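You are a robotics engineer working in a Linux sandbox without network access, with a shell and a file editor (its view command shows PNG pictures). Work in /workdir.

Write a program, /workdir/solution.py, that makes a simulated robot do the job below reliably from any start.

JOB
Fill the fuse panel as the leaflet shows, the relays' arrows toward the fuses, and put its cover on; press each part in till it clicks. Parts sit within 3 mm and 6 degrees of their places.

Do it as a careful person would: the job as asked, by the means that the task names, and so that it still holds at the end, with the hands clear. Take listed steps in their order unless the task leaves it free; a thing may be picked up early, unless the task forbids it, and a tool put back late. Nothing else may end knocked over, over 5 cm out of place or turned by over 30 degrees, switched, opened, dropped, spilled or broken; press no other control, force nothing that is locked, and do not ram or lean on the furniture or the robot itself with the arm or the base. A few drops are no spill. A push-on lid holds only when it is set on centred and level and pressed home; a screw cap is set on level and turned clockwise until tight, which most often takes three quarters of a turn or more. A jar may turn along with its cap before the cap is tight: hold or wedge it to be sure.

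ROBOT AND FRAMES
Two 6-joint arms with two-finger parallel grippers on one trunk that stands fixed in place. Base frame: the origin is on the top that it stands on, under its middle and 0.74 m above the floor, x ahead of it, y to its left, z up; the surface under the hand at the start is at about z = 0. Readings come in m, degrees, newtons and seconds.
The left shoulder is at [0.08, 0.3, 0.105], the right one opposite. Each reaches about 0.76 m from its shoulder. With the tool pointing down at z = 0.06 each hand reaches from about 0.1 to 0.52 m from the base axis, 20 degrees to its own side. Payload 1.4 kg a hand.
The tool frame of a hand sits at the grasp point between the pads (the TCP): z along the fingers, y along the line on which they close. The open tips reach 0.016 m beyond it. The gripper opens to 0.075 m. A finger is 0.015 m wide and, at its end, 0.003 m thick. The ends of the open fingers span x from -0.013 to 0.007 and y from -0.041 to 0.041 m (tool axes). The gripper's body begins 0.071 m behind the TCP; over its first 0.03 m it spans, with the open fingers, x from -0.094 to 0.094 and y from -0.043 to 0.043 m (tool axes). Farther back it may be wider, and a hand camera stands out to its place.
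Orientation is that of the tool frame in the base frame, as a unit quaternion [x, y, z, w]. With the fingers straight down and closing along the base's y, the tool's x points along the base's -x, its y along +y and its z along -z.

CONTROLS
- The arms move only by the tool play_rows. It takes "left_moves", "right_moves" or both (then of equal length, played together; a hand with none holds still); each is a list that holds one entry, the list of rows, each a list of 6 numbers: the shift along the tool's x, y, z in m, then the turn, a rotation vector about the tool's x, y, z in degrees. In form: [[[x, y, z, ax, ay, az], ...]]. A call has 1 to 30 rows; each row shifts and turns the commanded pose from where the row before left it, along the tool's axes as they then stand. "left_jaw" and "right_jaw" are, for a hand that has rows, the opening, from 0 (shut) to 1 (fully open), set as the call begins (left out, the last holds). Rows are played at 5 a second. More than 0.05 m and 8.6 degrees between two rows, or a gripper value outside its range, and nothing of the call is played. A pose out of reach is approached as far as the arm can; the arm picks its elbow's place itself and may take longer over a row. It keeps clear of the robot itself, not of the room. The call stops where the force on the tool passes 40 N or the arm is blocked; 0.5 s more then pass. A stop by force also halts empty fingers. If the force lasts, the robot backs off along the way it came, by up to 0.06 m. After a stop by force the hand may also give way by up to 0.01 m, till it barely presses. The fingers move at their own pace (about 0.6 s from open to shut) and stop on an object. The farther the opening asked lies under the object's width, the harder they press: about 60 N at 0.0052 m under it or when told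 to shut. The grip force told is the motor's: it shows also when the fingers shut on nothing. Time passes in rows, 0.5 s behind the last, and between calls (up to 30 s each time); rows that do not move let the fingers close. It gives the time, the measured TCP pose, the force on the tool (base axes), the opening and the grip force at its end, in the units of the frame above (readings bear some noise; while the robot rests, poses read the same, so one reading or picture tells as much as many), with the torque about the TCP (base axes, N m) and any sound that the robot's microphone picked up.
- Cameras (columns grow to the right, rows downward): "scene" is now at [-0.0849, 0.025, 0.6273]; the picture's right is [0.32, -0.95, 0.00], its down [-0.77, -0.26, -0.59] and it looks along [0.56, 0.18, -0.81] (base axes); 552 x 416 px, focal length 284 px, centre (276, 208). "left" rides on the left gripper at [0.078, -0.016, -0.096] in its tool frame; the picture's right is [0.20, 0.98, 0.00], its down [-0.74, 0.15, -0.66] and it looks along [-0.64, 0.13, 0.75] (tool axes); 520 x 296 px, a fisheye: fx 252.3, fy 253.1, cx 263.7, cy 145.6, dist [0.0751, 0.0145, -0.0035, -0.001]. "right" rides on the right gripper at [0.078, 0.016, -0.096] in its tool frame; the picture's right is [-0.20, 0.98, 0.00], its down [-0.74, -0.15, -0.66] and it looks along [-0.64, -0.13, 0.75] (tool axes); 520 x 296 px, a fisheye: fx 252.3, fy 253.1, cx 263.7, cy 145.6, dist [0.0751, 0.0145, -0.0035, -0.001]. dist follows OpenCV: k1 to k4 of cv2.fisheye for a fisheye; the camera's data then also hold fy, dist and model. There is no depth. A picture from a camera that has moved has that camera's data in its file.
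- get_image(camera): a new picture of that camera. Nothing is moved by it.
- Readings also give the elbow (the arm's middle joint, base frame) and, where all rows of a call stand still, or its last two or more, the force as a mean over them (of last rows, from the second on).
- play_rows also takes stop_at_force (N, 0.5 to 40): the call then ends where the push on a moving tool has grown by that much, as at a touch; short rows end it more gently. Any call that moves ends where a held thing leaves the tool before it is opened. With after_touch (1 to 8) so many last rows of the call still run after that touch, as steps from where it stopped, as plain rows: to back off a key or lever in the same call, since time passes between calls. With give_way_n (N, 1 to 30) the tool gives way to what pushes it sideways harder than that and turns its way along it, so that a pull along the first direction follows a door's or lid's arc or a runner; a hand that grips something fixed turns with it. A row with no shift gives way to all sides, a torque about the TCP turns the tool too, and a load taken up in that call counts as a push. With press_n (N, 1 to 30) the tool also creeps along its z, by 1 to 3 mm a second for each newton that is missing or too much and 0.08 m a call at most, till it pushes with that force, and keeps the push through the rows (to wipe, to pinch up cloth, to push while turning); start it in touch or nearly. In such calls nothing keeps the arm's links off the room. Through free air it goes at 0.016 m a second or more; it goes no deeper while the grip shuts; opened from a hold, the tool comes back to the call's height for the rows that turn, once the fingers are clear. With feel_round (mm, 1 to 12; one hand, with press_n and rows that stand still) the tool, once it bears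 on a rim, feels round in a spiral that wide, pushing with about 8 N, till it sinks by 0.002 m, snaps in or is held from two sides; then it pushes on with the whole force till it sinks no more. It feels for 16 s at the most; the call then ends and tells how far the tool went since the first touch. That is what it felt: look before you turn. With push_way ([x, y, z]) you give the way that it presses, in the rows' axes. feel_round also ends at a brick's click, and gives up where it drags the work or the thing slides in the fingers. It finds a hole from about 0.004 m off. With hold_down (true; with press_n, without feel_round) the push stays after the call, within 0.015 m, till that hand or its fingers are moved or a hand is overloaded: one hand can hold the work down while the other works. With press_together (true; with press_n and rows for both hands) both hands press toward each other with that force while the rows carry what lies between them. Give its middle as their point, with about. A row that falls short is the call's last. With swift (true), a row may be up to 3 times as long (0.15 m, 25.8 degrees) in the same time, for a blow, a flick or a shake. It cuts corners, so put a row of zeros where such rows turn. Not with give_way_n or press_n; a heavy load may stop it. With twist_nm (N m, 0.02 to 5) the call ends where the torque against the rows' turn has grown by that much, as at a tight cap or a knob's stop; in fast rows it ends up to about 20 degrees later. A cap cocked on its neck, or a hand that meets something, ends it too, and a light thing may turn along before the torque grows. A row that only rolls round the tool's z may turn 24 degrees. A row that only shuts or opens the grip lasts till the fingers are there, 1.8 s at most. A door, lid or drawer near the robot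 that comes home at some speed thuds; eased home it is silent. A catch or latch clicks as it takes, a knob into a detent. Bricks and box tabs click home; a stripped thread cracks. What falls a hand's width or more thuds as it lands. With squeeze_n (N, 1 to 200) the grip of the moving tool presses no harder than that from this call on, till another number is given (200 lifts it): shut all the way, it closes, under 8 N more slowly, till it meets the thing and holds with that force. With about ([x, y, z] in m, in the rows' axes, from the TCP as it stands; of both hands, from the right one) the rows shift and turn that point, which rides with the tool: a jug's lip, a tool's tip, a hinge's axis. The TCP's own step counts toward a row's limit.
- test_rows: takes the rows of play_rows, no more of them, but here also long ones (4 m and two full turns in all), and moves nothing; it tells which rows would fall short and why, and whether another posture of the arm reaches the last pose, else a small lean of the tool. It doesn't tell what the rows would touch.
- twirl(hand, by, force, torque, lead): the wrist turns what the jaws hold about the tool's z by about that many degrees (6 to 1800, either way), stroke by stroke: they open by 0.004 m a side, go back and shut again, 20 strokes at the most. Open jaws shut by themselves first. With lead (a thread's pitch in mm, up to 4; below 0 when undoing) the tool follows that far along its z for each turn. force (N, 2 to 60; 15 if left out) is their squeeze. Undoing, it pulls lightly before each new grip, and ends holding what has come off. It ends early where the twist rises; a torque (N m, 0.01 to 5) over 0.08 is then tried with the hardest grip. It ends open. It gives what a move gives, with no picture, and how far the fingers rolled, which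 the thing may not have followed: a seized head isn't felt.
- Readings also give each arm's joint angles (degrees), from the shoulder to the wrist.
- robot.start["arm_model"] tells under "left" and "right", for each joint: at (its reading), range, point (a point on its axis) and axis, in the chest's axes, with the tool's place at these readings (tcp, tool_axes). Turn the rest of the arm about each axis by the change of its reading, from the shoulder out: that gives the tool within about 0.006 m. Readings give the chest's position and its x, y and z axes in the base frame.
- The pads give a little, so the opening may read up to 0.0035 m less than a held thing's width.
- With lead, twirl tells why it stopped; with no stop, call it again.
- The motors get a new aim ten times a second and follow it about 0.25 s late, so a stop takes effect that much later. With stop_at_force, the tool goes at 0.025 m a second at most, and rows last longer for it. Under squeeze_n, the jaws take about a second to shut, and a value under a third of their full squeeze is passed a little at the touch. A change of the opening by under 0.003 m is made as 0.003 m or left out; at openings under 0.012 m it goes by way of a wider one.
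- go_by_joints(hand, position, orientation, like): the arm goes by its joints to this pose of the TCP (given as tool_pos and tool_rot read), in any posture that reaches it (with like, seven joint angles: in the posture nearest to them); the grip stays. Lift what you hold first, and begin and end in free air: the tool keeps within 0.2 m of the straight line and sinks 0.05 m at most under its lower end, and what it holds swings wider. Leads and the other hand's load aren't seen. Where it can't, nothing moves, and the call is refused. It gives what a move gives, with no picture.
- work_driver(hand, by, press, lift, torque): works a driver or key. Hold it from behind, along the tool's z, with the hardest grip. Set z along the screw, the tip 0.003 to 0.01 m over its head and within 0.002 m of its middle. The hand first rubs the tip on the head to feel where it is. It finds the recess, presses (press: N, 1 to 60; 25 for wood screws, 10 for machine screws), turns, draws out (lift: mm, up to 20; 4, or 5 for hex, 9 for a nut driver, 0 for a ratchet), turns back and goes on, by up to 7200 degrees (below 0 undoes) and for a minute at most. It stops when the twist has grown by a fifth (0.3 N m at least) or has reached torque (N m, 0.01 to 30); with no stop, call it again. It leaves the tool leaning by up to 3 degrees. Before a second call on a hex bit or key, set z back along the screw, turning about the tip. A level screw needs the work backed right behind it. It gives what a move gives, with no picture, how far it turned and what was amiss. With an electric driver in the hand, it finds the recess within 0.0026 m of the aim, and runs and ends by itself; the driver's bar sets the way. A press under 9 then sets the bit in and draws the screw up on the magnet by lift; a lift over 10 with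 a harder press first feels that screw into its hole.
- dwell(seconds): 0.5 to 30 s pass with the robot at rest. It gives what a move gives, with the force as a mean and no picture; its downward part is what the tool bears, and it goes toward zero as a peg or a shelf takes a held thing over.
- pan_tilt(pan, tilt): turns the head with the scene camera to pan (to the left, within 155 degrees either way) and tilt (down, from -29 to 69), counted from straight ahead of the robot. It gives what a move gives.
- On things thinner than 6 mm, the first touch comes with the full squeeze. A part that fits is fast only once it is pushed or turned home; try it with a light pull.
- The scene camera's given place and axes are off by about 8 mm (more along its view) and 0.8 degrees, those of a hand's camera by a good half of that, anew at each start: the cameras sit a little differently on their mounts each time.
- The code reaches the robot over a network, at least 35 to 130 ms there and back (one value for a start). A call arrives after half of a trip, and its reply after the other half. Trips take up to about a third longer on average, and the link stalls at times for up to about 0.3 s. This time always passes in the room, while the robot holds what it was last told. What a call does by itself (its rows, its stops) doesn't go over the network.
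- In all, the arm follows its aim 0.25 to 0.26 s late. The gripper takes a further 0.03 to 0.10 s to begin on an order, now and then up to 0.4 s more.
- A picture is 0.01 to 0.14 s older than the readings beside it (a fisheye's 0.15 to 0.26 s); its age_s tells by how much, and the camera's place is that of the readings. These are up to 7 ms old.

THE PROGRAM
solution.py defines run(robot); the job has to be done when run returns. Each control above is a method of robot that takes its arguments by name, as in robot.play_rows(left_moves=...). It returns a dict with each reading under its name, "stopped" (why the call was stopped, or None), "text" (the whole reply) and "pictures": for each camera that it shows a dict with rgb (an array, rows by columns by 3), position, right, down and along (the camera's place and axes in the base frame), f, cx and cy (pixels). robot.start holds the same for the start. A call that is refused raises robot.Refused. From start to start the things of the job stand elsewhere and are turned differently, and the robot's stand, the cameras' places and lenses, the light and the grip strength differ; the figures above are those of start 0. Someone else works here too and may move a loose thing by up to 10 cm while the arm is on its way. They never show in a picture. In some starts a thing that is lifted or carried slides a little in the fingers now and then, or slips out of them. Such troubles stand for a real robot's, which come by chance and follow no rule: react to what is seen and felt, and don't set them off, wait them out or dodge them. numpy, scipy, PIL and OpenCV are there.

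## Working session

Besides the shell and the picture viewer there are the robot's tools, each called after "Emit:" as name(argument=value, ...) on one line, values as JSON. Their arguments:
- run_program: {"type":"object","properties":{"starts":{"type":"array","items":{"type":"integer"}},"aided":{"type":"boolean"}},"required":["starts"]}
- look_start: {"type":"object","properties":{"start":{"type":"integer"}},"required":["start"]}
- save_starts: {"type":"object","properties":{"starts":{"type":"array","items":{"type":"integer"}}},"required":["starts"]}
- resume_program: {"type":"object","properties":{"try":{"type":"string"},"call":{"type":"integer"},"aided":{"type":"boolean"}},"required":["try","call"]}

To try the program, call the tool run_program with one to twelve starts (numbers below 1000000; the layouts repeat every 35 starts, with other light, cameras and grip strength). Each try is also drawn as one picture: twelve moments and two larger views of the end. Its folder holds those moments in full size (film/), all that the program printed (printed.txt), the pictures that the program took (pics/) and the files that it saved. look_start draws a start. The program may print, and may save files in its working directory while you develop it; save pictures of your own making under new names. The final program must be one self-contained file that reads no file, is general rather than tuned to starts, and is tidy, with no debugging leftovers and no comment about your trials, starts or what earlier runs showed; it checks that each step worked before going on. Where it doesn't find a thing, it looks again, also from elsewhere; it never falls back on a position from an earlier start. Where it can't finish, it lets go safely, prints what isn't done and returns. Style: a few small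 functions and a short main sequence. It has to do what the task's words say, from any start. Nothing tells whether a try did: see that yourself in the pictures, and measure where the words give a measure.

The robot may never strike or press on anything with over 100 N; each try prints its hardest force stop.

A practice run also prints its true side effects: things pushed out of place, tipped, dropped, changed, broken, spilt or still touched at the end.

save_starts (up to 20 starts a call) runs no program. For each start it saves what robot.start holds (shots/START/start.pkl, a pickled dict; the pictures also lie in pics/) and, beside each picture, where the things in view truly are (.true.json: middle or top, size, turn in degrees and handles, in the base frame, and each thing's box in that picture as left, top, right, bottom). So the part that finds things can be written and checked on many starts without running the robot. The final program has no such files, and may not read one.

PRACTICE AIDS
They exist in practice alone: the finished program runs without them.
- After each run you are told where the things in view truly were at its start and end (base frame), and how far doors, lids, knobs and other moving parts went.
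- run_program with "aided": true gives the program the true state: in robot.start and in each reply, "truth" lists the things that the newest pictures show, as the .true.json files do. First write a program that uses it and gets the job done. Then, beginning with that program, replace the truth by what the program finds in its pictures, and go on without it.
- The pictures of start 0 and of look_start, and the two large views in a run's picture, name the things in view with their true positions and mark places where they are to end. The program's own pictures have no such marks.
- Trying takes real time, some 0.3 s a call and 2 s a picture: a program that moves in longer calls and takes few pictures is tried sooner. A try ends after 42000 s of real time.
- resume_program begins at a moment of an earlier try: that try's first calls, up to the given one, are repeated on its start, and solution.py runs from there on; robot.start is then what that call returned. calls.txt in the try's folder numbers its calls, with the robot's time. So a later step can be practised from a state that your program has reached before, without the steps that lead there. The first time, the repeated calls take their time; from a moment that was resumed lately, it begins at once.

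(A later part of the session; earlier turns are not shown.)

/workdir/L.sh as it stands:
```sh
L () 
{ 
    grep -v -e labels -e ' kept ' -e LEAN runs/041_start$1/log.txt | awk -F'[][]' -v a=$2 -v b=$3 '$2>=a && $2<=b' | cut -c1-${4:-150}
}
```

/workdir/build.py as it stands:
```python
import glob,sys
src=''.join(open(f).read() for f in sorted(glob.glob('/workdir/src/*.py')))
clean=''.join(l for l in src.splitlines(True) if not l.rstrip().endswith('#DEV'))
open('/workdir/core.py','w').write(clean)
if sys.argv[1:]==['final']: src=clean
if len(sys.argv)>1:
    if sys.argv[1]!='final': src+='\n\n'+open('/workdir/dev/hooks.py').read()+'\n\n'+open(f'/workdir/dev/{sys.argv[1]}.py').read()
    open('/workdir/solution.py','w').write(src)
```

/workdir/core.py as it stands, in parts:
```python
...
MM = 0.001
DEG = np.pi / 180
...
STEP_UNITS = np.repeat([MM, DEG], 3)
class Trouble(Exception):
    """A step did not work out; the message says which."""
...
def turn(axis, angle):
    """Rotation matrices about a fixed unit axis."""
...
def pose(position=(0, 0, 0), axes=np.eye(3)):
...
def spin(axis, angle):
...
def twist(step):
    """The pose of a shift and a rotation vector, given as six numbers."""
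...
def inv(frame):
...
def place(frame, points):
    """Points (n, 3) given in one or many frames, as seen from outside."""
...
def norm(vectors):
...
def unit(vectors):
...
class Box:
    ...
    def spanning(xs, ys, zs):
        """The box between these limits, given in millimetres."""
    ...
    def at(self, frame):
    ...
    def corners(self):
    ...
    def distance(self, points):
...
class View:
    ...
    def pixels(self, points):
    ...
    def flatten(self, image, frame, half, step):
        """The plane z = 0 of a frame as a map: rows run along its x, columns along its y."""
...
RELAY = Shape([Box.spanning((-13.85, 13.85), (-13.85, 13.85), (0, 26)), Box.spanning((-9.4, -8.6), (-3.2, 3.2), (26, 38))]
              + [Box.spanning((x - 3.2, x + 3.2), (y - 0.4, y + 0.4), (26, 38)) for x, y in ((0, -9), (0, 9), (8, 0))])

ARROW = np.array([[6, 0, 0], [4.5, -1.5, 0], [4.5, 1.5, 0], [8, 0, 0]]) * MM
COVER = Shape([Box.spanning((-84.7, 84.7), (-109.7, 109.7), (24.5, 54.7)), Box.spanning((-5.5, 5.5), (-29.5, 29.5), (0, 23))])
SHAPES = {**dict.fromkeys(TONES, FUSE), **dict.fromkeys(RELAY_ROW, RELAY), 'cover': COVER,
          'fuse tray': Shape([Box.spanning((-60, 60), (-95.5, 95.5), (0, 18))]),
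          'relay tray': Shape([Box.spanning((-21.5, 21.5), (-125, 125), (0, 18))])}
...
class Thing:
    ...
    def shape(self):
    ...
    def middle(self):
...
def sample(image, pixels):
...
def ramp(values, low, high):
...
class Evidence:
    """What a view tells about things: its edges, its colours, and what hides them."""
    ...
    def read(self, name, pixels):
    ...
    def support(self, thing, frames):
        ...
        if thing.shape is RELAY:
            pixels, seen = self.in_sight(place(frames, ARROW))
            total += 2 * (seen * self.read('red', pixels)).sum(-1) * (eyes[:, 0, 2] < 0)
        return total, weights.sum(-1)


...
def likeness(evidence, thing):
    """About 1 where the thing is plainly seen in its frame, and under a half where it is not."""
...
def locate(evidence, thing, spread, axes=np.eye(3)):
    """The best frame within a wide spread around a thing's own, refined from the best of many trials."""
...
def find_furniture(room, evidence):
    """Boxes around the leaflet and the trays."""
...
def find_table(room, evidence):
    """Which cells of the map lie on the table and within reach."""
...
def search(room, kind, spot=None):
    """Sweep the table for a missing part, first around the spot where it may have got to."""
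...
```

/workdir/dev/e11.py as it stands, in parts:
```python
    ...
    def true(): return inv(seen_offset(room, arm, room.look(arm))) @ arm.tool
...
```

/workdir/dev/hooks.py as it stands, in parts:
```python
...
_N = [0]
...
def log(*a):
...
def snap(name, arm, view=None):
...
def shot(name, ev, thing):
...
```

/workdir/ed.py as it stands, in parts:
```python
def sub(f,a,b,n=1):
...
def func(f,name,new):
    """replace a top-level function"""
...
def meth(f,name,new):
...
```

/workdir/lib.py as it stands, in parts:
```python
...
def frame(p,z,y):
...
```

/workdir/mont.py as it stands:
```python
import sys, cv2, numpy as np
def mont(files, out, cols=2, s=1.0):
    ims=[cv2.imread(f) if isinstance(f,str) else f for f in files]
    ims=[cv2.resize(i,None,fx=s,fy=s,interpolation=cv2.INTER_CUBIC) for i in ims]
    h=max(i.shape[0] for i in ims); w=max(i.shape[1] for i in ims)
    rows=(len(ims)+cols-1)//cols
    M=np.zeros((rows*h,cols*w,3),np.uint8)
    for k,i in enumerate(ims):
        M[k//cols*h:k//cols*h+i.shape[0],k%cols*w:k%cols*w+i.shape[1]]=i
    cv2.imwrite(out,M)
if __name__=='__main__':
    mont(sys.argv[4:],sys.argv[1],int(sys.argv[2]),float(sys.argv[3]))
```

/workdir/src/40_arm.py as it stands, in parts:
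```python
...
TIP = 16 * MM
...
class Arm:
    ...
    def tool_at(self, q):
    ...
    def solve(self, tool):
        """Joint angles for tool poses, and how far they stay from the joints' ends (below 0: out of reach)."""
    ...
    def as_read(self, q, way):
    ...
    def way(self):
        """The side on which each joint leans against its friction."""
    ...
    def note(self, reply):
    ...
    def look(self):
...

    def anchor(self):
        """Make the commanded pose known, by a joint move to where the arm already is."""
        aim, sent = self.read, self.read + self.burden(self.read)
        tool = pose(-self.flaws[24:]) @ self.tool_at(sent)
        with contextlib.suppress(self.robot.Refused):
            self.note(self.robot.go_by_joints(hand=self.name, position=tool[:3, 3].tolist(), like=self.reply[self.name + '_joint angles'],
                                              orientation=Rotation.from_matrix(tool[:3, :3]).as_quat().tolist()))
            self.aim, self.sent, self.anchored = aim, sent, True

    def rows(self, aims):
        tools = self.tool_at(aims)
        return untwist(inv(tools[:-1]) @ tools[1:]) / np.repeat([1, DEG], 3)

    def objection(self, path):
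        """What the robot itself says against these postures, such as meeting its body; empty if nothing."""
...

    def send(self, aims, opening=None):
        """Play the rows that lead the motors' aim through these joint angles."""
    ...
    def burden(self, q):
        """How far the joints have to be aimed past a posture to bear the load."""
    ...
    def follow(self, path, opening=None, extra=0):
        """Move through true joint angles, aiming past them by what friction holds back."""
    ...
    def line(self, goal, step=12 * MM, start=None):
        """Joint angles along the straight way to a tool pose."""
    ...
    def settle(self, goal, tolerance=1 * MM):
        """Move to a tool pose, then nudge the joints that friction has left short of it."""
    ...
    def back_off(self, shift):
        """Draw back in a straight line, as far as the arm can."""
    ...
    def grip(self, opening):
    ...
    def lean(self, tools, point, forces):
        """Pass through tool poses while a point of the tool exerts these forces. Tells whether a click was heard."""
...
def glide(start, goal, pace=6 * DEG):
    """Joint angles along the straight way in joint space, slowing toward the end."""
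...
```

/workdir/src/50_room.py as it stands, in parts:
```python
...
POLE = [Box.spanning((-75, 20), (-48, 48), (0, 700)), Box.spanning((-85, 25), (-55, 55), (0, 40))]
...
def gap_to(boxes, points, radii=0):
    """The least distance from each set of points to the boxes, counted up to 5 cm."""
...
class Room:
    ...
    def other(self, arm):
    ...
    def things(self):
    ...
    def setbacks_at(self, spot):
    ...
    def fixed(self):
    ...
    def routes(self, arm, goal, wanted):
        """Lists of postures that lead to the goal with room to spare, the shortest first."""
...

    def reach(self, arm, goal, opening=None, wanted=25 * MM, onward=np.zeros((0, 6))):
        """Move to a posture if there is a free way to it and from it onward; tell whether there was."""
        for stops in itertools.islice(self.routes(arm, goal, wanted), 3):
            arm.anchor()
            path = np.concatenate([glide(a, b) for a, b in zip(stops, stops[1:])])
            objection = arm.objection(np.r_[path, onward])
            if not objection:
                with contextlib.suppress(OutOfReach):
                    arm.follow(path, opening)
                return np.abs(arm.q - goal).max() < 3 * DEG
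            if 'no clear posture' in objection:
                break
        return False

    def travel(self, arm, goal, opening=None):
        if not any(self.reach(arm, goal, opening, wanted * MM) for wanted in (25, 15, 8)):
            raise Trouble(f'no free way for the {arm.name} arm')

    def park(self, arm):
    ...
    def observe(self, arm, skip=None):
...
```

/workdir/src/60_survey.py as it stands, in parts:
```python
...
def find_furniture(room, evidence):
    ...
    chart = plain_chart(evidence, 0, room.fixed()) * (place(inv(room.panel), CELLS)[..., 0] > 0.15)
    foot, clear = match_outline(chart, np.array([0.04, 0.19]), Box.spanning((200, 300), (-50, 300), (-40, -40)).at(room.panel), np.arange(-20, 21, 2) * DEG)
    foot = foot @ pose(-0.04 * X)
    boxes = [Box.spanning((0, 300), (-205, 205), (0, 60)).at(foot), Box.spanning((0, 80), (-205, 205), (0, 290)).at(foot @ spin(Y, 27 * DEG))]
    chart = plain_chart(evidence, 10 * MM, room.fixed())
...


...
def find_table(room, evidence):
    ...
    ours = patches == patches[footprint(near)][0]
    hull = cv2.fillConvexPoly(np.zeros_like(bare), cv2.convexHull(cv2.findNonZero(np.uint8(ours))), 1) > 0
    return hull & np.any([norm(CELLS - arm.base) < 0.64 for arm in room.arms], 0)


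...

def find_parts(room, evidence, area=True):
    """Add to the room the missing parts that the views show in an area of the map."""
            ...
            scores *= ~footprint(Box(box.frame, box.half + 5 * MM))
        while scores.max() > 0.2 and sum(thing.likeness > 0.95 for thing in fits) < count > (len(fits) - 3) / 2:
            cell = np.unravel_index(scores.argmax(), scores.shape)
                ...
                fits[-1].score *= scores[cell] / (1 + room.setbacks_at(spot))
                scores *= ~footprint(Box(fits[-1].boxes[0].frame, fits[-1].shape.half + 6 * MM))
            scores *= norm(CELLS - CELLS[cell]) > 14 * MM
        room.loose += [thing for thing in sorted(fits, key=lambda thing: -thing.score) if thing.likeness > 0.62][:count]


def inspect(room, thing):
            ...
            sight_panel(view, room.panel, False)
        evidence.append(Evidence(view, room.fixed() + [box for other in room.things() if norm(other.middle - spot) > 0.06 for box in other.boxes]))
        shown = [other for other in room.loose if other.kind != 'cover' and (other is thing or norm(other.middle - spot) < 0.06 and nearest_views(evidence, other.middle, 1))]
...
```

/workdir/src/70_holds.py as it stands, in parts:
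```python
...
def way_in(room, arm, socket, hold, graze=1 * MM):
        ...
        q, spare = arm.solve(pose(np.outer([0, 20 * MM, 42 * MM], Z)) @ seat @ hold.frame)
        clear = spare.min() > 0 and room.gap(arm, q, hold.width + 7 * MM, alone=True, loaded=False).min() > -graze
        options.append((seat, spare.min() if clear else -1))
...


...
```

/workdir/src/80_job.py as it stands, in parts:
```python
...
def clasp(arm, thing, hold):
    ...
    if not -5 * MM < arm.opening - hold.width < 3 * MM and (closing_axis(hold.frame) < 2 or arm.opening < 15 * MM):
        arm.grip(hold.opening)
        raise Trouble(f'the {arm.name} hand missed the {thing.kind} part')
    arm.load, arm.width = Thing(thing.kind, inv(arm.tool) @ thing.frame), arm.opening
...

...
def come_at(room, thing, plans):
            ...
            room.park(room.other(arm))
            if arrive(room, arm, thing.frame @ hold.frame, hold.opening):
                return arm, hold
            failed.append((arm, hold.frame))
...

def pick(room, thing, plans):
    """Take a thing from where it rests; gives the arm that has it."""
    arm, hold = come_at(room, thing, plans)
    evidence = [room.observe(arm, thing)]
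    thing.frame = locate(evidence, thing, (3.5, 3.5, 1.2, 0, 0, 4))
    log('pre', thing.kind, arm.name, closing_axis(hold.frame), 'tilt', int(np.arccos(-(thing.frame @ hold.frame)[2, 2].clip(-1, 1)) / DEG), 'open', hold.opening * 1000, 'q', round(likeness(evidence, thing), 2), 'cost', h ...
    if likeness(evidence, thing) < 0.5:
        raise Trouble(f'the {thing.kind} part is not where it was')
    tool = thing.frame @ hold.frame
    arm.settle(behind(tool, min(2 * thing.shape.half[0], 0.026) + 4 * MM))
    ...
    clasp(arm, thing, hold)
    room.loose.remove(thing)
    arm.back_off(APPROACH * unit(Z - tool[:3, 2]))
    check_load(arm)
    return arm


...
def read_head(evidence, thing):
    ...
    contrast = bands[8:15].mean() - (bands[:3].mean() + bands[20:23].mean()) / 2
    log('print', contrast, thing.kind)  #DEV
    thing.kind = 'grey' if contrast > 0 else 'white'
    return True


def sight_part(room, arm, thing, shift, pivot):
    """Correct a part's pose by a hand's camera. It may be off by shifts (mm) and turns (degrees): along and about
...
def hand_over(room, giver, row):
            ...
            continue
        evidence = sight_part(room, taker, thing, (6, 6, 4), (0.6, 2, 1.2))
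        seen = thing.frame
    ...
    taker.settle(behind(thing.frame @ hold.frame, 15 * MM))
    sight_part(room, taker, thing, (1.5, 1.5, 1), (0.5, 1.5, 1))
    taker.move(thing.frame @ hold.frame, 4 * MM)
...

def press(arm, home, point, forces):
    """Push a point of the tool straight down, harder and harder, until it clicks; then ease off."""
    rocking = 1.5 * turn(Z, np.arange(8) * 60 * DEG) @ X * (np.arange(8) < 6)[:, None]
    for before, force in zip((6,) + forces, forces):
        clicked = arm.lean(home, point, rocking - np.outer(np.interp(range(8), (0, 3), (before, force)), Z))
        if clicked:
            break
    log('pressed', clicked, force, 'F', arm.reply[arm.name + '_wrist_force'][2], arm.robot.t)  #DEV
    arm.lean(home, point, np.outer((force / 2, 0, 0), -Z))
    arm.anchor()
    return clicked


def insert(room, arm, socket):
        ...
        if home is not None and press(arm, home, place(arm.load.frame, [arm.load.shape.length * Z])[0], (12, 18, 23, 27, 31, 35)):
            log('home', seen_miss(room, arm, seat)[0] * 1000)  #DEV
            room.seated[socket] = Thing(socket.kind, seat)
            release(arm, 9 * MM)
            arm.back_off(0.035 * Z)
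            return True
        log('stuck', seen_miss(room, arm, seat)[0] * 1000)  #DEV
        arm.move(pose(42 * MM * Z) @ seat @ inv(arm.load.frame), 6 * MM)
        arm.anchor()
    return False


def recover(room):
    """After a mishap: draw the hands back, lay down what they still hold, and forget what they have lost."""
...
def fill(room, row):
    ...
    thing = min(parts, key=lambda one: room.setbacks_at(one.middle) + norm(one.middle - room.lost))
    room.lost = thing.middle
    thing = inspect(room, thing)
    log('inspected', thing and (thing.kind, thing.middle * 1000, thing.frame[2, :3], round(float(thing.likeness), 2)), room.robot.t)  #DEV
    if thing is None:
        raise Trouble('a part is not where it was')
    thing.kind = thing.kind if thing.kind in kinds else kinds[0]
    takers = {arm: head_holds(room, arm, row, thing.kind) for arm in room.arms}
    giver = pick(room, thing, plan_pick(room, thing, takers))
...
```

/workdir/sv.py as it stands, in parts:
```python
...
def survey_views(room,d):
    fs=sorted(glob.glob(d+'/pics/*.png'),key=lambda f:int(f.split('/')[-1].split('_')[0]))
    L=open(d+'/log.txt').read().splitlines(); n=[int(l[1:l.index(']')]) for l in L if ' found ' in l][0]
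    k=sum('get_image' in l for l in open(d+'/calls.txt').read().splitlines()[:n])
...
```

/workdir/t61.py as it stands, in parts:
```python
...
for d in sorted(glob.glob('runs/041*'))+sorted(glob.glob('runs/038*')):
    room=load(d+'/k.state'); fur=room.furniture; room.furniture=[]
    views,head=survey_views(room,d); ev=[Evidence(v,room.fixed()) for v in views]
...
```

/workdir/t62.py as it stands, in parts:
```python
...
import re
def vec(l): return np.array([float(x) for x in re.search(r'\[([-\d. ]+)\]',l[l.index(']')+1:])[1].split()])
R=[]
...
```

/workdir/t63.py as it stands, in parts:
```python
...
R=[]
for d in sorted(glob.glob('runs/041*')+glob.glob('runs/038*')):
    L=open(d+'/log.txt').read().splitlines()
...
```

View /workdir/v/a.png

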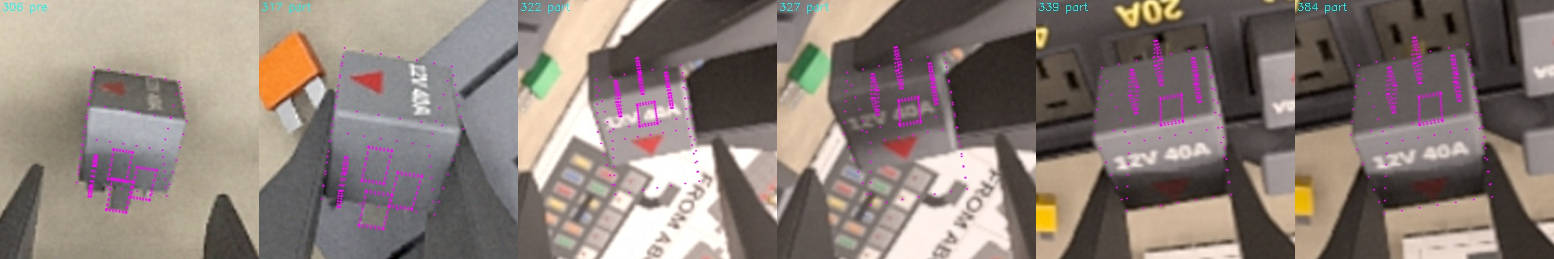

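```bash
cd /workdir && cp -r src src_041 && cp core.py core_old.py && python3 - <<'E'
from ed import *
sub('src/35_parts.py',"""

ARROW = np.array([[6, 0, 0], [4.5, -1.5, 0], [4.5, 1.5, 0], [8, 0, 0]]) * MM
""","""# Points of a relay's arrow, for each of the four ways that it may point.
ARROWS = place(spin(Z, np.arange(4) * 90 * DEG), np.array([[6, 0, 0], [4.5, -1.5, 0], [4.5, 1.5, 0], [8, 0, 0]]) * MM).reshape(-1, 3)
""")
sub('src/35_parts.py',"""place(frames, ARROW))
            total += 2 * (seen * self.read('red', pixels)).sum(-1) * (eyes""","""place(frames, ARROWS))
            total += 2 * (seen * self.read('red', pixels)).reshape(-1, 4, 4).sum(-1).max(-1) * (eyes""")
E
python3 build.py; cat > t64.py <<'E'
from sv import *
import re,core
def vec(l): return np.array([float(x) for x in re.search(r'\[([-\d. ]+)\]',l[l.index(']')+1:])[1].split()])
def head(evidence, thing):
    view, frames = evidence.view, thing.frame @ spin(Z, np.arange(4) * 90 * DEG)
    heads = np.log(5 + np.array([view.flatten(view.rgb, frame, (11 * MM, 11 * MM), 0.5 * MM) for frame in frames]).clip(0))
    redness = (heads[..., 0] - heads[..., 1])[:, 29:38, 18:27].mean((1, 2))
    bands = heads[redness.argmax(), :, 4:-4, 1].mean(1)
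    return redness.max() - np.median(redness), bands[8:15].mean() - (bands[:3].mean() + bands[20:23].mean()) / 2, view.flatten(view.rgb, frames[redness.argmax()], (16 * MM, 16 * MM), 0.4 * MM)
R=[];ims=[]
for d in sorted(glob.glob('runs/041*')+glob.glob('runs/038*')):
    L=open(d+'/log.txt').read().splitlines()
    for i,l in enumerate(L):
        if ' offered ' not in l: continue
        n=int(l[1:l.index(']')]); a=pickle.load(open(f'{d}/s{n:04d}_part.pkl','rb'))
        if SHAPES[a['kind']] is not RELAY: continue
        ev=Evidence(unpack(a['view'])); exp=a['frame']@inv(twist(vec(l)*STEP_UNITS)); old=head(ev,Thing(a['kind'],a['frame']))
        room=load(d+'/k.state') if i<40 or 'room' not in dir() else room
        arm=room.arms[0]; 
        side=min(room.arms,key=lambda one:0) 
        tool=ev.view.frame@inv(room.arms[0].mount); tool2=ev.view.frame@inv(room.arms[1].mount)
        tool=min((tool,tool2),key=lambda t:abs((exp[:3,3]-t[:3,3])@t[:3,1]))
        th=Thing(a['kind'],exp); closing=tool[:3,1]; across=unit(np.cross(closing,th.middle-ev.eye))
        th.frame=locate([ev],th,np.r_[(6,6,1.3),(0.6,2,1.2)],np.c_[closing,across,np.cross(closing,across)])
        new=head(ev,th); sh=norm((ev.view.pixels(th.middle)-ev.view.pixels(Thing(a['kind'],a['frame']).middle)))
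        R.append((d[-7:],n,a['kind'],*old[:2],*new[:2],sh,likeness([ev],th)))
        if sh>3 or abs(new[1])<0.15 or abs(old[1])<0.13 or new[0]<0.2:
            print(len(ims),*R[-1][:3],np.round(R[-1][3:],2).tolist()); ims.append(np.vstack([old[2],new[2]]).clip(0,255).astype(np.uint8)[...,::-1])
print(len(R))
cv2.imwrite('v/a.png',cv2.resize(np.hstack(ims[:19]),None,fx=1,fy=1))
E
rm -f v/a.png; python3 t64.py
```

```text
0 _start0 348 grey [0.44, 0.1, 0.93, 0.32, 8.03, 1.27]
1 _start0 715 grey [0.35, 0.09, 0.86, 0.29, 8.43, 1.15]
2 start17 244 grey [0.49, 0.05, 1.06, 0.37, 7.79, 1.17]
3 _start9 254 grey [0.56, 0.15, 1.07, 0.39, 3.26, 1.1]
4 _start9 353 grey [0.69, -0.11, 1.0, -0.22, 2.3, 1.18]
5 start36 322 grey [1.0, -0.01, 0.83, 0.28, 14.28, 1.16]
6 start36 695 grey [0.74, -0.09, 0.79, 0.3, 12.65, 1.02]
7 start55 223 white [0.98, -0.14, 1.01, -0.15, 0.4, 0.96]
8 start55 481 white [0.47, -0.14, 0.47, -0.14, 0.03, 1.01]
9 start62 468 white [0.43, -0.07, 0.42, -0.07, 0.2, 0.89]
102
```

View /workdir/v/a.png

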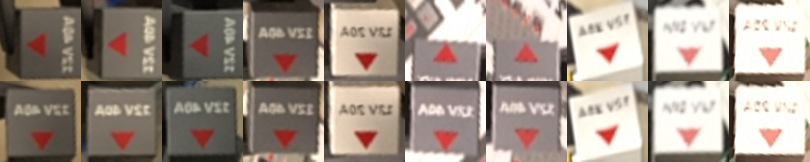

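```bash
cd /workdir && . ./L.sh; L 62 530 1200 135 | grep -v -e ' load ' -e print | head -50; grep -n -A7 'inspected.*\[15[0-9]\.[0-9] -25' runs/041_start37/log.txt | grep -v -e kept | cut -c1-200 | head -14
```

```text
[544] inspected grey [-44.4 -261.4 15.1] [0.0 -1.0 -0.0] 0.82 1054.9
[551] pre grey right 2 tilt 13 open 45.0 q 0.83 cost 8.8
[554] TEXT play_rows  right hand out of reach, approached as far as the arm can: row 1 (row 1: the arm would meet the robot's body; sho
[554] TROUBLE the right arm fell short 1090.8
[568] inspected white [429.2 -66.3 12.8] [-0.1 -1.0 0.1] 0.67 1117.5
[573] pre grey right 0 tilt 34 open 43.7 q 0.82 cost 1.5
[579] down [2.8 -5.2 8.9]
[579] TROUBLE the right hand met something on its way to the grey part 1139.6
[594] inspected white [424.2 -68.1 16.3] [-0.2 1.0 -0.0] 0.72 1168.9
[603] pre grey left 0 tilt 16 open 43.7 q 0.4 cost 2.07
[603] TROUBLE the grey part is not where it was 1203.7
[619] inspected white [417.5 -66.3 32.3] [-0.5 -0.9 -0.1] 0.72 1237.9
[624] pre grey right 0 tilt 43 open 43.7 q 0.46 cost 4.03
[624] TROUBLE the grey part is not where it was 1258.5
[640] inspected grey [-46.1 -263.0 19.4] [0.9 0.3 -0.1] 0.79 1313.8
[640] TROUBLE no hand can get at the grey part 1313.8
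[653] inspected grey [-44.4 -262.0 14.1] [-0.0 -1.0 -0.0] 0.91 1373.6
[658] pre grey right 2 tilt 12 open 45.0 q 0.9 cost 8.87
[662] TEXT play_rows  right hand out of reach, approached as far as the arm can: row 1 (row 1: the arm would meet the robot's body; sho
[662] TROUBLE the right arm fell short 1389.0
[676] inspected grey [-44.8 -261.2 14.9] [0.1 -1.0 -0.0] 0.84 1411.0
[681] pre grey right 2 tilt 13 open 45.0 q 0.86 cost 9.8
[682] TEXT play_rows  right hand out of reach, approached as far as the arm can: row 1 (row 1: the arm would meet the robot's body; sho
[682] TROUBLE the right arm fell short 1424.7
[697] inspected white [427.6 -67.2 17.6] [-0.1 1.0 -0.1] 0.7 1461.8
[702] pre grey right 0 tilt 41 open 43.7 q 0.48 cost 3.08
[702] TROUBLE the grey part is not where it was 1477.8
[714] inspected None 1498.6
[714] TROUBLE a part is not where it was 1498.6
[714] TROUBLE there is no view of a part 1498.6
[726] inspected grey [-44.0 -260.7 13.3] [0.0 1.0 0.0] 0.81 1554.5
[731] pre grey right 2 tilt 14 open 45.0 q 0.5 cost 8.83
[735] TEXT play_rows  right hand out of reach, approached as far as the arm can: row 2 (row 2: the arm would meet the robot's body; sho
[735] TROUBLE the right arm fell short 1570.2
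[735] GAVE UP a part would not go into its place
[741] END 3 1588.1 cpu 560 MB 236
329:[1389] inspected yellow [152.4 -257.3 4.5] [-1.0 0.0 0.0] 1.28 2306.8
330-[1389] TROUBLE no hand can get at the yellow part 2306.8
331-[1397] inspected green [487.1 141.6 4.5] [-1.0 0.0 0.0] 1.17 2323.9
332-[1402] pre green left 1 tilt 15 open 36.2 q 0.91 cost 1.62
333-[1408] down [0.5 0.4 -0.1]
334-[1414] load [1.3 1.0 0.4 -0.4 -0.4 0.3] 0.85
335-[1419] offered [-1.5 -0.1 -7.6 -0.0 0.1 1.1] 1.18 lean 10 [160.5 4.0 71.9]
--
369:[1529] inspected yellow [151.3 -259.9 6.5] [-1.0 0.0 0.0] 1.3 2523.6
370-[1529] TROUBLE no hand can get at the yellow part 2523.6
371:[1541] inspected yellow [152.4 -258.2 5.7] [-1.0 0.0 0.0] 1.18 2540.9
372-[1541] TROUBLE no hand can get at the yellow part 2540.9
373:[1554] inspected yellow [152.3 -258.8 4.8] [-1.0 0.0 0.0] 1.3 2564.8
374-[1554] TROUBLE no hand can get at the yellow part 2564.8
```

```bash
cd /workdir && python3 - <<'E'
from ed import *
# --- arm
meth('src/40_arm.py','anchor','''
    def anchor(self):
        """Make the commanded pose known, by a joint move to where the arm already is; tell whether that worked."""
        aim, sent = self.read, self.read + self.burden(self.read)
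        tool = pose(-self.flaws[24:]) @ self.tool_at(sent)
        try:
            self.note(self.robot.go_by_joints(hand=self.name, position=tool[:3, 3].tolist(), like=self.reply[self.name + '_joint angles'],
                                              orientation=Rotation.from_matrix(tool[:3, :3]).as_quat().tolist()))
        except self.robot.Refused:
            log('NOANCHOR', self.name)  #DEV
            return False
        self.aim, self.sent, self.anchored = aim, sent, True
        return True
''')
meth('src/40_arm.py','objection','''
    def objection(self, path, onward):
        """What the robot itself says against a path and a few postures after it, such as meeting its body; empty if nothing."""
        some = np.unique(np.linspace(0, len(path) - 1, 30 - len(onward)).round().astype(int))
        aims = np.r_[[self.sent], self.as_read(np.r_[path[some], onward], 0)]
        try:
            text = self.robot.test_rows(**{self.name + '_moves': [self.rows(aims).tolist()]})['text']
        except self.robot.Refused as refusal:
            return f'refused: {refusal}'
        return text if 'fall short' in text else ''
''')
# --- room
meth('src/50_room.py','reach','''
    def reach(self, arm, goal, opening=None, wanted=25 * MM, onward=np.zeros((0, 6))):
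        """Move to a posture if there is a free way to it and from it onward; tell whether there was."""
        if opening is not None and abs(opening - arm.opening) > 4 * MM:
            arm.anchor()
            arm.grip(opening)
        for stops in itertools.islice(self.routes(arm, goal, wanted), 3):
            arm.anchor()
            path = np.concatenate([glide(a, b) for a, b in zip(stops, stops[1:])])
            objection = arm.objection(path, onward)
            if not objection:
                with contextlib.suppress(OutOfReach):
                    arm.follow(path, opening)
                return np.abs(arm.q - goal).max() < 3 * DEG
            if 'no clear posture' in objection:
                break
        return False
''')
# --- survey
sub('src/60_survey.py',"""np.array([0.04, 0.19]), Box.spanning((200, 300), (-50, 300), (-40, -40)).at(room.panel), np.arange(-20, 21, 2) * DEG)
    foot = foot @ pose(-0.04 * X)
    boxes = [Box.spanning((0, 300), (-205, 205), (0, 60)).at(foot), Box.spanning((0, 80), (-205, 205), (0, 290)).at(foot @ spin(Y, 27 * DEG))]""",
"""np.array([0.02, 0.213]), Box.spanning((190, 280), (-100, 300), (-40, -40)).at(room.panel), np.arange(-20, 21, 2) * DEG)
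    foot = foot @ pose(-0.023 * X)
    boxes = [Box.spanning((0, 300), (-222, 222), (0, 60)).at(foot), Box.spanning((0, 80), (-222, 222), (0, 290)).at(foot @ spin(Y, 27 * DEG))]""")
sub('src/60_survey.py',"foot, clear = match_outline(chart, np.array([0.02","foot, _ = match_outline(chart, np.array([0.02")
sub('src/60_survey.py',"""    hull = cv2.fillConvexPoly(np.zeros_like(bare), cv2.convexHull(cv2.findNonZero(np.uint8(ours))), 1) > 0
    return hull & np.any(""","""    hull = cv2.fillConvexPoly(np.zeros_like(bare), cv2.convexHull(cv2.findNonZero(np.uint8(ours))), 1)
    return (cv2.erode(hull, np.ones((13, 13)), borderValue=0) > 0) & np.any(""")
sub('src/60_survey.py',"""def find_parts(""",'''def certain(thing):
    return thing.likeness > 0.9 and thing.score > 5


def find_parts(''')
sub('src/60_survey.py',"sum(thing.likeness > 0.95 for thing in fits) < count","sum(map(certain, fits)) < count")
sub('src/60_survey.py',"""                scores *= ~footprint(Box(fits[-1].boxes[0].frame, fits[-1].shape.half + 6 * MM))
""","""                scores *= ~footprint(Box(fits[-1].boxes[0].frame, fits[-1].shape.half + 6 * MM))
                if any(family(other.kind) == kind and norm((other.middle - fits[-1].middle)[:2]) < 14 * MM for other in room.seated.values()):
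                    fits.pop()
""")
sub('src/60_survey.py',"""        evidence.append(Evidence(view, room.fixed() + [box for other in room.things() if norm(other.middle - spot) > 0.06 for box in other.boxes]))""",
"""        screens = [*room.seated.values(), *(other for other in room.loose if norm(other.middle - spot) > 0.06)]
        evidence.append(Evidence(view, room.fixed() + [box for other in screens for box in other.boxes]))""")
func('src/60_survey.py','search','''
def search(room, kind, spot):
    """Sweep the table for a missing part, first around the spot where it may have got to."""
    spots = CELLS[::10, ::10][room.table[::10, ::10]] + 0.01 * Z
    spots, known, views = spots[gap_to(room.fixed(), spots[:, None]) > 0], room.loose, []
    for area in filter(np.any, (norm((spots - spot)[:, :2]) < 0.15, spots[:, 1] > -0.01, spots[:, 1] < 0.01)):
        views += sweep(room, min(room.arms, key=lambda one: norm(one.base - spots[area].mean(0))), spots[area])
        room.loose = list(known)
        find_parts(room, [Evidence(view, room.boxes()) for view in views])
        found = [thing for thing in room.loose if family(thing.kind) == family(kind) and thing not in known]
        log('searched', kind, len(views), *[(thing.middle * 1000, thing.likeness, thing.score) for thing in found])  #DEV
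        if any(map(certain, found)):
            return
''')
# --- holds
sub('src/70_holds.py',"""        clear = spare.min() > 0 and""","""        # A nearly straight elbow is too stiff to feel the way in.
        spare = np.minimum(spare, q[:, 2] + 41 * DEG)
        clear = spare.min() > 0 and""")
open('src/70_holds.py','a').write('''

def leeway(room, spots, skip):
    """How much free table there is around each spot. The arms' bases and the pole call for a wide berth."""
    rim = sample(cv2.distanceTransform(np.uint8(room.table), cv2.DIST_L2, 3), (spots - CELLS[0, 0])[None, :, 1::-1] / CELL)[0] * CELL
    posts = [norm((spots - post)[:, :2]) - 0.1 for post in (room.arms[0].base, room.arms[1].base, POLE[0].frame[:3, 3])]
    return np.min([rim, *posts, *(box.distance(spots) for box in room.boxes(skip))], 0).clip(max=0.06)


def plan_drag(room, thing):
    """Arms, tool poses on top of a cramped part, and shifts that would give it more room, the best first."""
    count, random = 1500, room.random
    shifts = turn(Z, random.uniform(-np.pi, np.pi, count)) @ X * random.uniform(0.03, 0.06, (count, 1))
    gains = leeway(room, thing.middle + shifts, thing) - leeway(room, thing.middle[None], thing)
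    track = thing.middle + np.linspace(0, 1, 6)[:, None] * shifts[:, None]
    free = gap_to(room.boxes(thing), track) > min(gap_to(room.boxes(thing), thing.middle[None, None])[0] - 2 * MM, 0.02)
    tilts = random.uniform(0, 45 * DEG, count)
    axes = turn(Z, random.uniform(-np.pi, np.pi, count)) @ turn(Y, np.pi + tilts) @ turn(Z, random.uniform(-np.pi, np.pi, count))
    tops = np.append(thing.middle[:2], thing.boxes[0].corners()[:, 2].max()) + np.outer(6 * MM * np.hypot(axes[:, 2, 0], 0.5 * axes[:, 2, 1]), Z)
    tools, plans = pose(tops, axes) @ pose(-TIP * Z), []
    for arm in room.arms:
        q, spare = arm.solve(np.stack([behind(tools, APPROACH), tools, pose(shifts) @ tools], 1))
        for i in np.flatnonzero(free & (gains > 12 * MM) & (spare.min(1) > 5 * DEG)):
            gap = room.gap(arm, q[i], 0, thing, alone=True).min()
            plans += [(gains[i] + 3 * gap - 0.01 * tilts[i], arm, tools[i], shifts[i])] * int(gap > 3 * MM)
    return [plan[1:] for plan in sorted(plans, key=lambda plan: -plan[0])]
''')
# --- job
func('src/80_job.py','arrive','''
def arrive(room, arm, tool, opening=None, hover=None, margin=0):
    """Go to a pose from which the tool can move straight on to the given one, give or take a margin; tell whether there was a way."""
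    hover = behind(tool, APPROACH) if hover is None else hover
    with contextlib.suppress(OutOfReach):
        onward = np.r_[arm.line(tool, 15 * MM, hover), arm.solve(pose(margin * np.array([X, Y, -X, -Y])) @ tool)[0]]
        if any(room.reach(arm, arm.solve(hover)[0], opening, wanted * MM, onward) for wanted in (25, 10)):
            arm.anchor()
            return True
    return False
''')
sub('src/80_job.py',"thing.frame @ hold.frame, hold.opening):\n                return arm, hold","thing.frame @ hold.frame, hold.opening, margin=7 * MM):\n                return arm, hold")
sub('src/80_job.py',"""        arm.grip(hold.opening)
""","""        log('missed', arm.opening * 1000, hold.width * 1000); snap(f'miss{_N[0]}', arm)  #DEV
        arm.grip(hold.opening)
""")
sub('src/80_job.py',"""def pick(room, thing, plans):
    \"\"\"Take a thing from where it rests; gives the arm that has it.\"\"\"
    arm, hold = come_at(room, thing, plans)
    evidence = [room.observe(arm, thing)]
    thing.frame = locate(evidence, thing, (3.5, 3.5, 1.2, 0, 0, 4))
    log('pre', thing.kind, arm.name, closing_axis(hold.frame), 'tilt', int(np.arccos(-(thing.frame @ hold.frame)[2, 2].clip(-1, 1)) / DEG), 'open', hold.opening * 1000, 'q', round(likeness(evidence, thing), 2), 'cost', hold.cost); shot('pre', evidence[0], thing)  #DEV
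    if likeness(evidence, thing) < 0.5:
        raise Trouble(f'the {thing.kind} part is not where it was')
""",'''def confirm(room, arm, thing):
    """Correct a resting thing's place by the camera of the hand that is about to touch it."""
    evidence = [room.observe(arm, thing)]
    thing.frame = locate(evidence, thing, (3.5, 3.5, 1.2, 0, 0, 4))
    thing.likeness = likeness(evidence, thing)
    shot('pre', evidence[0], thing)  #DEV
    if thing.likeness < 0.5:
        raise Trouble(f'the {thing.kind} part is not where it was')


def rocking(before, force):
    """Rows of an upward force that grows from one value to another while a small sideways force goes round."""
    return 1.5 * turn(Z, np.arange(8) * 60 * DEG) @ X * (np.arange(8) < 6)[:, None] + np.outer(np.interp(range(8), (0, 3), (before, force)), Z)


def draw_out(arm):
    """Raise the held part by a pure upward force, lest its blades bind in their slits."""
    level, tip = arm.tool[2, 3] + 13 * MM, place(arm.load.frame, [arm.load.shape.length * Z])[0]
    for force in (3, 3, 4, 5, 7, 10, 14, 18, 23, 28):
        arm.anchor()
        arm.lean(pose(np.outer(np.linspace(1, 3, 8), Z) * MM) @ arm.tool, tip, rocking(2, force))
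        log('draw', force, (arm.tool[2, 3] - level) * 1000, np.array(arm.reply[arm.name + '_wrist_force']))  #DEV
        if arm.tool[2, 3] > level:
            return arm.anchor()
    arm.anchor()
    kind = arm.load.kind
    release(arm, 9 * MM)
    raise Trouble(f'the {kind} part is stuck')


def pick(room, thing, plans):
    """Take a thing from where it rests; gives the arm that has it."""
    arm, hold = come_at(room, thing, plans)
    confirm(room, arm, thing)
    log('pre', thing.kind, arm.name, closing_axis(hold.frame), 'tilt', int(np.arccos(-(thing.frame @ hold.frame)[2, 2].clip(-1, 1)) / DEG), 'open', hold.opening * 1000, 'q', thing.likeness, 'cost', hold.cost)  #DEV
''')
sub('src/80_job.py',"""    room.loose.remove(thing)
    arm.back_off(APPROACH * unit(Z - tool[:3, 2]))
    check_load(arm)
    return arm
""",'''    if thing.shape is not COVER and thing.frame[2, 2] < -0.8:
        draw_out(arm)
    room.loose.remove(thing)
    arm.back_off(APPROACH * unit(Z - tool[:3, 2]))
    check_load(arm)
    return arm


def drag(room, thing):
    """Draw a cramped part into the open with shut fingertips on its top; tell whether there was a way to."""
    for arm, tool, shift in plan_drag(room, thing)[:12]:
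        room.park(room.other(arm))
        if arrive(room, arm, tool, 0, margin=7 * MM):
            spot = thing.middle
            confirm(room, arm, thing)
            tool = pose((thing.middle - spot) * [1, 1, 0]) @ tool
            arm.settle(pose(7 * MM * Z) @ tool)
            shares = np.linspace(-0.3, 1.05, 24)
            arm.lean(pose(np.outer(shares.clip(0, 1), shift) + np.outer(np.interp(shares, (-0.3, -0.1), (5, -2)), Z) * MM) @ tool,
                     TIP * Z, np.outer(ramp(shares, -0.2, -0.05), unit(shift) - 3 * Z))
            log('dragged', arm.name, 'tilt', int(np.arccos(-tool[2, 2]) / DEG), shift * 1000, (arm.tool - tool)[:3, 3] * 1000)  #DEV
            arm.anchor()
            arm.back_off(APPROACH * unit(Z - tool[:3, 2]))
            room.setbacks.append(spot)
            thing.frame = pose(0.7 * shift) @ thing.frame
            return True
    return False
''')
sub('src/80_job.py',"""    log('print', contrast, thing.kind)  #DEV
    thing.kind = 'grey' if contrast > 0 else 'white'
    return True
""","""    log('print', contrast, thing.kind)  #DEV
    if -0.03 < contrast < 0.1:
        return False
    thing.kind = 'grey' if contrast > 0 else 'white'
    return True
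""")
sub('src/80_job.py',"(6, 6, 4), (0.6, 2, 1.2))","(6, 6, 1.3), (0.6, 2, 1.2))")
sub('src/80_job.py',"(1.5, 1.5, 1), (0.5, 1.5, 1))","(1.5, 1.5, 0.5), (0.5, 1.5, 1))")
func('src/80_job.py','press','''
def press(arm, home, point, forces):
    """Push a point of the tool straight down, harder and harder, until it clicks; then stop pushing."""
    for before, force in zip((6,) + forces, forces):
        clicked = arm.lean(home, point, rocking(-before, -force))
        if clicked:
            break
    log('pressed', clicked, force, 'F', arm.reply[arm.name + '_wrist_force'][2], arm.robot.t); z0 = arm.tool[2, 3]  #DEV
    if not arm.anchor():
        arm.send([arm.read] * 3)
    log('eased', (arm.tool[2, 3] - z0) * 1000, np.array(arm.reply[arm.name + '_wrist_force']))  #DEV
    return clicked
''')
sub('src/80_job.py',"""            log('home', seen_miss(room, arm, seat)[0] * 1000)  #DEV
            room.seated[socket] = Thing(socket.kind, seat)
            release(arm, 9 * MM)
            arm.back_off(0.035 * Z)
            return True
        log('stuck', seen_miss(room, arm, seat)[0] * 1000)  #DEV
""","""            log('home', seen_miss(room, arm, seat)[0] * 1000)  #DEV
            release(arm, 9 * MM)
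            arm.back_off(0.035 * Z)
            if not arm.clicked():
                room.lost = seat[:3, 3]
                raise Trouble(f'the {socket.kind} part came out of its socket again')
            room.seated[socket] = Thing(socket.kind, seat)
            thing = Thing(socket.kind, seat); v = room.look(arm); off = seen_offset(room, arm, v); thing.frame = off @ seat; ev = Evidence(v, [b.at(off) for t in room.things() if t.frame is not seat for b in t.boxes]); thing.frame = locate([ev], thing, (0.5, 0.5, 4, 0, 0, 0)); log('check', (inv(off @ seat) @ thing.frame)[:3, 3] * 1000, likeness([ev], thing)); shot('seat', ev, thing)  #DEV
            return True
        log('stuck', seen_miss(room, arm, seat)[0] * 1000)  #DEV
        draw_out(arm)
""")
sub('src/80_job.py',"""    room.lost = thing.middle
    thing = inspect(room, thing)
""","""    room.lost, setbacks = thing.middle, room.setbacks_at(thing.middle)
    if setbacks % 4 == 3:
        # What fails so often may not be a part at all.
        room.loose.remove(thing)
        room.setbacks.append(thing.middle)
        return search(room, thing.kind, thing.middle)
    thing = inspect(room, thing)
""")
sub('src/80_job.py',"""    thing.kind = thing.kind if thing.kind in kinds else kinds[0]
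""","""    if setbacks % 4 == 1 and thing.likeness > 0.75 and thing.middle[2] < 22 * MM and drag(room, thing):
        return
    thing.kind = thing.kind if thing.kind in kinds else kinds[0]
""")
E
python3 build.py; grep -n "\.gap(" src/70_holds.py | head -3; python3 -c "import core"
```

```text
44:        clear = spare.min() > 0 and room.gap(arm, q, hold.width + 7 * MM, alone=True, loaded=False).min() > -graze
108:            gaps[alive] = np.minimum(gaps[alive], room.gap(arm, q[alive, stage], opening, thing, alone=True))
141:    gaps = np.min([room.gap(giver, mine, 0.04, alone=True), room.gap(taker, theirs, 0.04, alone=True),
```

```bash
cd /workdir && cat > t65.py <<'E'
from sv import *
for d,spot in (('37',(152,-257)),('62',(-44,-261)),('55',(127,203)),('42',(425,-112)),('66',(338,-10)),('66',(220,280))):
    room=load(f'runs/041_start{d}/k.state'); th=min(room.loose,key=lambda t:norm(t.middle[:2]-np.array(spot)*MM)); t0=time.time()
    P=plan_drag(room,th); print(d,th.kind,th.middle*1000,'leeway',leeway(room,th.middle[None],th)*1000,len(P),round(time.time()-t0,1),'s')
    for arm,tool,shift in P[:3]: print('    ',arm.name,int(np.arccos(-tool[2,2])/DEG),shift*1000,leeway(room,(th.middle+shift)[None],th)*1000,arm.solve(tool)[0]/DEG,room.gap(arm,arm.solve(tool[None])[0],0,th)*1000)
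E
python3 t65.py; cat > t66.py <<'E'
from sv import *
import json
for d in sorted(glob.glob('runs/041*'))+sorted(glob.glob('runs/038*')):
    room=load(d+'/k.state'); room.furniture=[]; s=int(d.split('start')[1])%35; cover=[t for t in room.loose if t.kind=='cover']; room.loose=[]
    views,head=survey_views(room,d); ev=[Evidence(v,room.fixed()) for v in views]; t0=time.time()
    room.furniture=find_furniture(room,ev); room.loose=cover; room.table=find_table(room,ev); del ev
    find_parts(room,[Evidence(v,room.fixed()) for v in views])
    T=[np.array(t['centre']) for f in glob.glob(f'shots/{s}/pics/*.true.json') for t in json.load(open(f))['things']]
    print(d[5:],len(room.loose)-1,'%.0fs'%(time.time()-t0),'low',[(t.kind[:2],round(float(t.score),1),round(float(t.likeness),2)) for t in room.loose[1:] if t.score<8 or t.likeness<0.93],'unmatched',[(t.kind,(t.middle[:2]*1000).astype(int).tolist()) for t in room.loose[1:] if min(norm((c-t.middle)[:2]) for c in T)>0.02])
E
python3 t66.py
```

```text
37 yellow [ 150.  -257.7    4.5] leeway [-12.] 30 1.9 s
     right 18 [38.8 33.8  0. ] [38.4] [ 41.2 -14.   53.6 -22.1   5.   61.4] [12.6]
     right 22 [ 46.2 -35.8   0. ] [25.1] [ 48.6 -11.2  53.1 -20.1   2.6  70.7] [11.7]
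     left 36 [19.1 38.   0. ] [24.7] [-71.9  61.1 -49.5 -35.4 -28.3  11.8] [11.9]
62 grey [ -42.5 -261.1   13.8] leeway [3.] 2 0.9 s
     right 13 [-34.1   2.5   0. ] [35.7] [143.7 -13.9  48.6 -21.5  -2.  -40.6] [15.5]
     right 13 [-33.7  14.9   0. ] [39.9] [130.7 -15.7  50.9 -22.7   6.5 -32.6] [7.9]
55 orange [205.3 230.5   4.5] leeway [43.3] 66 1.0 s
     left 2 [ 4.1 31.8  0. ] [60.] [-10.9 -11.1  49.2 -37.8  -2.2  43.7] [12.8]
     left 2 [-26.6 -30.9   0. ] [60.] [-15.2  -8.2  46.7 -36.2   1.3  41.1] [12.8]
     left 3 [-26.4 -29.1   0. ] [60.] [-37.6 -22.   56.1 -37.2  -0.7 -81. ] [12.8]
42 blue [413.5 -54.7   4.5] leeway [36.2] 0 0.0 s
66 orange [337.7 -10.2   4.5] leeway [10.6] 120 1.0 s
     left 37 [-23.4  24.    0. ] [32.8] [-44.4  12.9  28.4 -76.3 -15.1 -19.1] [11.2]
     left 29 [-33.  28.   0.] [28.8] [-44.8  18.8  17.4 -63.1 -11.3  -6.6] [10.1]
     left 34 [27.9 26.3  0. ] [30.7] [-56.5  16.5  22.9 -70.3  17.1   0.3] [9.5]
66 yellow [219.8 280.3   4.5] leeway [55.8] 0 0.0 s
041_start36 17 21s low [('wh', 19.1, 0.91), ('gr', 13.2, 0.85), ('wh', 12.9, 0.83)] unmatched [('white', [351, -662])]
041_start37 17 20s low [('wh', 18.3, 0.89), ('wh', 7.3, 0.7)] unmatched [('white', [568, -306])]
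041_start41 17 21s low [('gr', 18.8, 0.88), ('gr', 17.1, 0.85), ('wh', 15.0, 0.88), ('gr', 12.4, 0.89), ('wh', 12.2, 0.81)] unmatched [('white', [186, -661])]
041_start42 17 22s low [('gr', 5.4, 1.13), ('gr', 18.0, 0.91), ('wh', 17.5, 0.85), ('gr', 16.1, 0.86), ('wh', 15.9, 0.89), ('wh', 15.6, 0.83)] unmatched [('white', [137, -376])]
041_start52 17 22s low [('gr', 3.6, 1.06), ('wh', 17.4, 0.9), ('gr', 15.9, 0.85), ('gr', 11.5, 0.85)] unmatched [('white', [100, -2])]
041_start55 17 20s low [('wh', 17.3, 0.92), ('gr', 15.9, 0.82), ('wh', 15.4, 0.88), ('gr', 13.6, 0.83)] unmatched [('orange', [183, 366])]
041_start62 17 20s low [('wh', 17.2, 0.87), ('wh', 17.0, 0.86), ('gr', 12.3, 0.73), ('gr', 3.6, 0.82)] unmatched [('white', [281, -490]), ('grey', [663, 388])]
041_start66 17 21s low [('gr', 10.2, 0.93), ('gr', 17.7, 0.89), ('gr', 17.6, 0.91), ('gr', 16.5, 0.85), ('wh', 15.3, 0.9), ('gr', 10.3, 0.82)] unmatched [('white', [447, -222])]
038_start0 17 21s low [('wh', 14.4, 0.89), ('wh', 14.2, 0.79), ('gr', 12.1, 0.83), ('wh', 11.5, 0.89)] unmatched [('green', [177, 403])]
038_start12 17 20s low [('gr', 6.6, 0.98), ('wh', 18.7, 0.92), ('gr', 17.1, 0.86), ('wh', 13.9, 0.81), ('gr', 13.7, 0.84)] unmatched [('white', [378, -10])]
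038_start17 17 21s low [('gr', 18.6, 0.85), ('gr', 17.4, 0.87), ('gr', 12.1, 0.78)] unmatched [('white', [105, -15])]
038_start27 17 21s low [('wh', 16.1, 0.9), ('wh', 14.9, 0.87), ('gr', 12.2, 0.83)] unmatched [('white', [280, -491])]
038_start7 17 24s low [('ye', 3.0, 0.76), ('wh', 18.0, 0.88), ('gr', 17.4, 0.89), ('gr', 15.1, 0.9), ('wh', 14.0, 0.87)] unmatched [('white', [136, -375])]
038_start9 17 21s low [('wh', 18.3, 0.92), ('gr', 17.4, 0.84), ('gr', 14.5, 0.83), ('gr', 13.5, 0.79), ('wh', 7.2, 0.69)] unmatched [('white', [241, -330])]
```

```bash
cd /workdir && python3 - <<'E'
from ed import *
func('src/70_holds.py','plan_drag','''
def plan_drag(room, thing):
    """Arms, tool poses on top of a cramped part, and shifts that would give it more room, the best first."""
    count, random, boxes = 6000, room.random, room.boxes(thing)
    shifts = turn(Z, random.uniform(-np.pi, np.pi, count)) @ X * random.uniform(0.03, 0.06, (count, 1))
    gains = leeway(room, thing.middle + shifts, thing) - leeway(room, thing.middle[None], thing)
    track = thing.middle + np.linspace(0, 1, 6)[:, None] * shifts[:, None]
    useful = (gains > 12 * MM) & (gap_to(boxes, track) > min(gap_to(boxes, track[:1, :1])[0] - 2 * MM, 0.02))
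    tilts = random.uniform(0, 45 * DEG, count)
    axes = turn(Z, random.uniform(-np.pi, np.pi, count)) @ turn(Y, np.pi + tilts) @ turn(Z, random.uniform(-np.pi, np.pi, count))
    top = np.append(thing.middle[:2], thing.boxes[0].corners()[:, 2].max())
    tools, plans = pose(top + np.outer(np.abs(axes[:, 2, :2]) @ (6 * MM, 3 * MM), Z), axes) @ pose(-TIP * Z), []
    for arm in room.arms:
        q, spare = arm.solve(np.stack([behind(tools, APPROACH), tools, pose(shifts) @ tools], 1))
        some = np.flatnonzero(useful & (spare.min(1) > 5 * DEG))[:300]
        gaps = room.gap(arm, q[some].reshape(-1, 6), 0, thing, alone=True).reshape(-1, 3).min(1) if len(some) else []
        plans += [(gains[i] + 3 * gap - 0.01 * tilts[i], arm, tools[i], shifts[i]) for i, gap in zip(some, gaps) if gap > 3 * MM]
    return [plan[1:] for plan in sorted(plans, key=lambda plan: -plan[0])]
''')
sub('src/60_survey.py',"thing.likeness > 0.9 and thing.score > 5","thing.likeness > 0.75 and thing.score > 9")
E
python3 build.py; python3 t65.py | head -8; cat > t67.py <<'E'
from sv import *
import json
d='runs/041_start62'
room=load(d+'/k.state'); print([(t.kind,(t.middle[:2]*1000).astype(int).tolist()) for t in room.loose if t.shape is RELAY])
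print([(t['name'],t['centre']) for t in json.load(open('shots/27/pics/000_scene.true.json'))['things'] if 'relay' in t['name']])
room.furniture=[]; views,head=survey_views(room,d); ev=[Evidence(v,room.fixed()) for v in views]
im,w=rgbmap(ev,0.022); p,w=overlay(ev,CELLS+0.022*Z,['pale'])
cv2.imwrite('v/a.png',cv2.resize(np.hstack([im[:250,80:-80][::-1,::-1],np.dstack([p*255,p*255,np.maximum(p*255,(w<1e-3)*120)]).astype(np.uint8)[:250,80:-80][::-1,::-1]]),None,fx=1.7,fy=1.7))
E
rm -f v/a.png; python3 t67.py
```

```text
37 yellow [ 150.  -257.7    4.5] leeway [-12.] 40 0.6 s
     left 37 [44.5 34.8  0. ] [43.9] [-77.8  42.  -14.7 -64.4  -5.5  26.7] [10.1]
     left 41 [10.8 58.2  0. ] [32.3] [-76.2  41.5 -12.5 -68.2 -14.1  10.4] [12.9]
     right 27 [29.1 25.4  0. ] [25.7] [ 55.9  -4.6  51.4 -19.5  -1.1  64.7] [12.9]
62 grey [ -42.5 -261.1   13.8] leeway [3.] 16 0.4 s
     right 22 [-57.2  11.1   0. ] [60.] [126.5  -7.3  48.1 -19.5   6.9 -41.9] [16.]
     right 15 [-30.7  35.8   0. ] [47.] [139.8 -12.5  48.3 -20.   -1.3 -48.9] [15.3]
     right 23 [-22.2  52.9   0. ] [50.] [142.8 -11.1  47.5 -19.8  17.5  47.7] [11.2]
[('white', [282, -490]), ('white', [103, -123]), ('white', [222, -346]), ('grey', [-42, -261]), ('white', [403, -72])]
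[('grey relay', [0.218, -0.35, 0.014]), ('white relay', [0.105, -0.121, 0.014]), ('grey relay', [0.025, -0.138, 0.014]), ('grey relay', [-0.04, -0.266, 0.014])]
```

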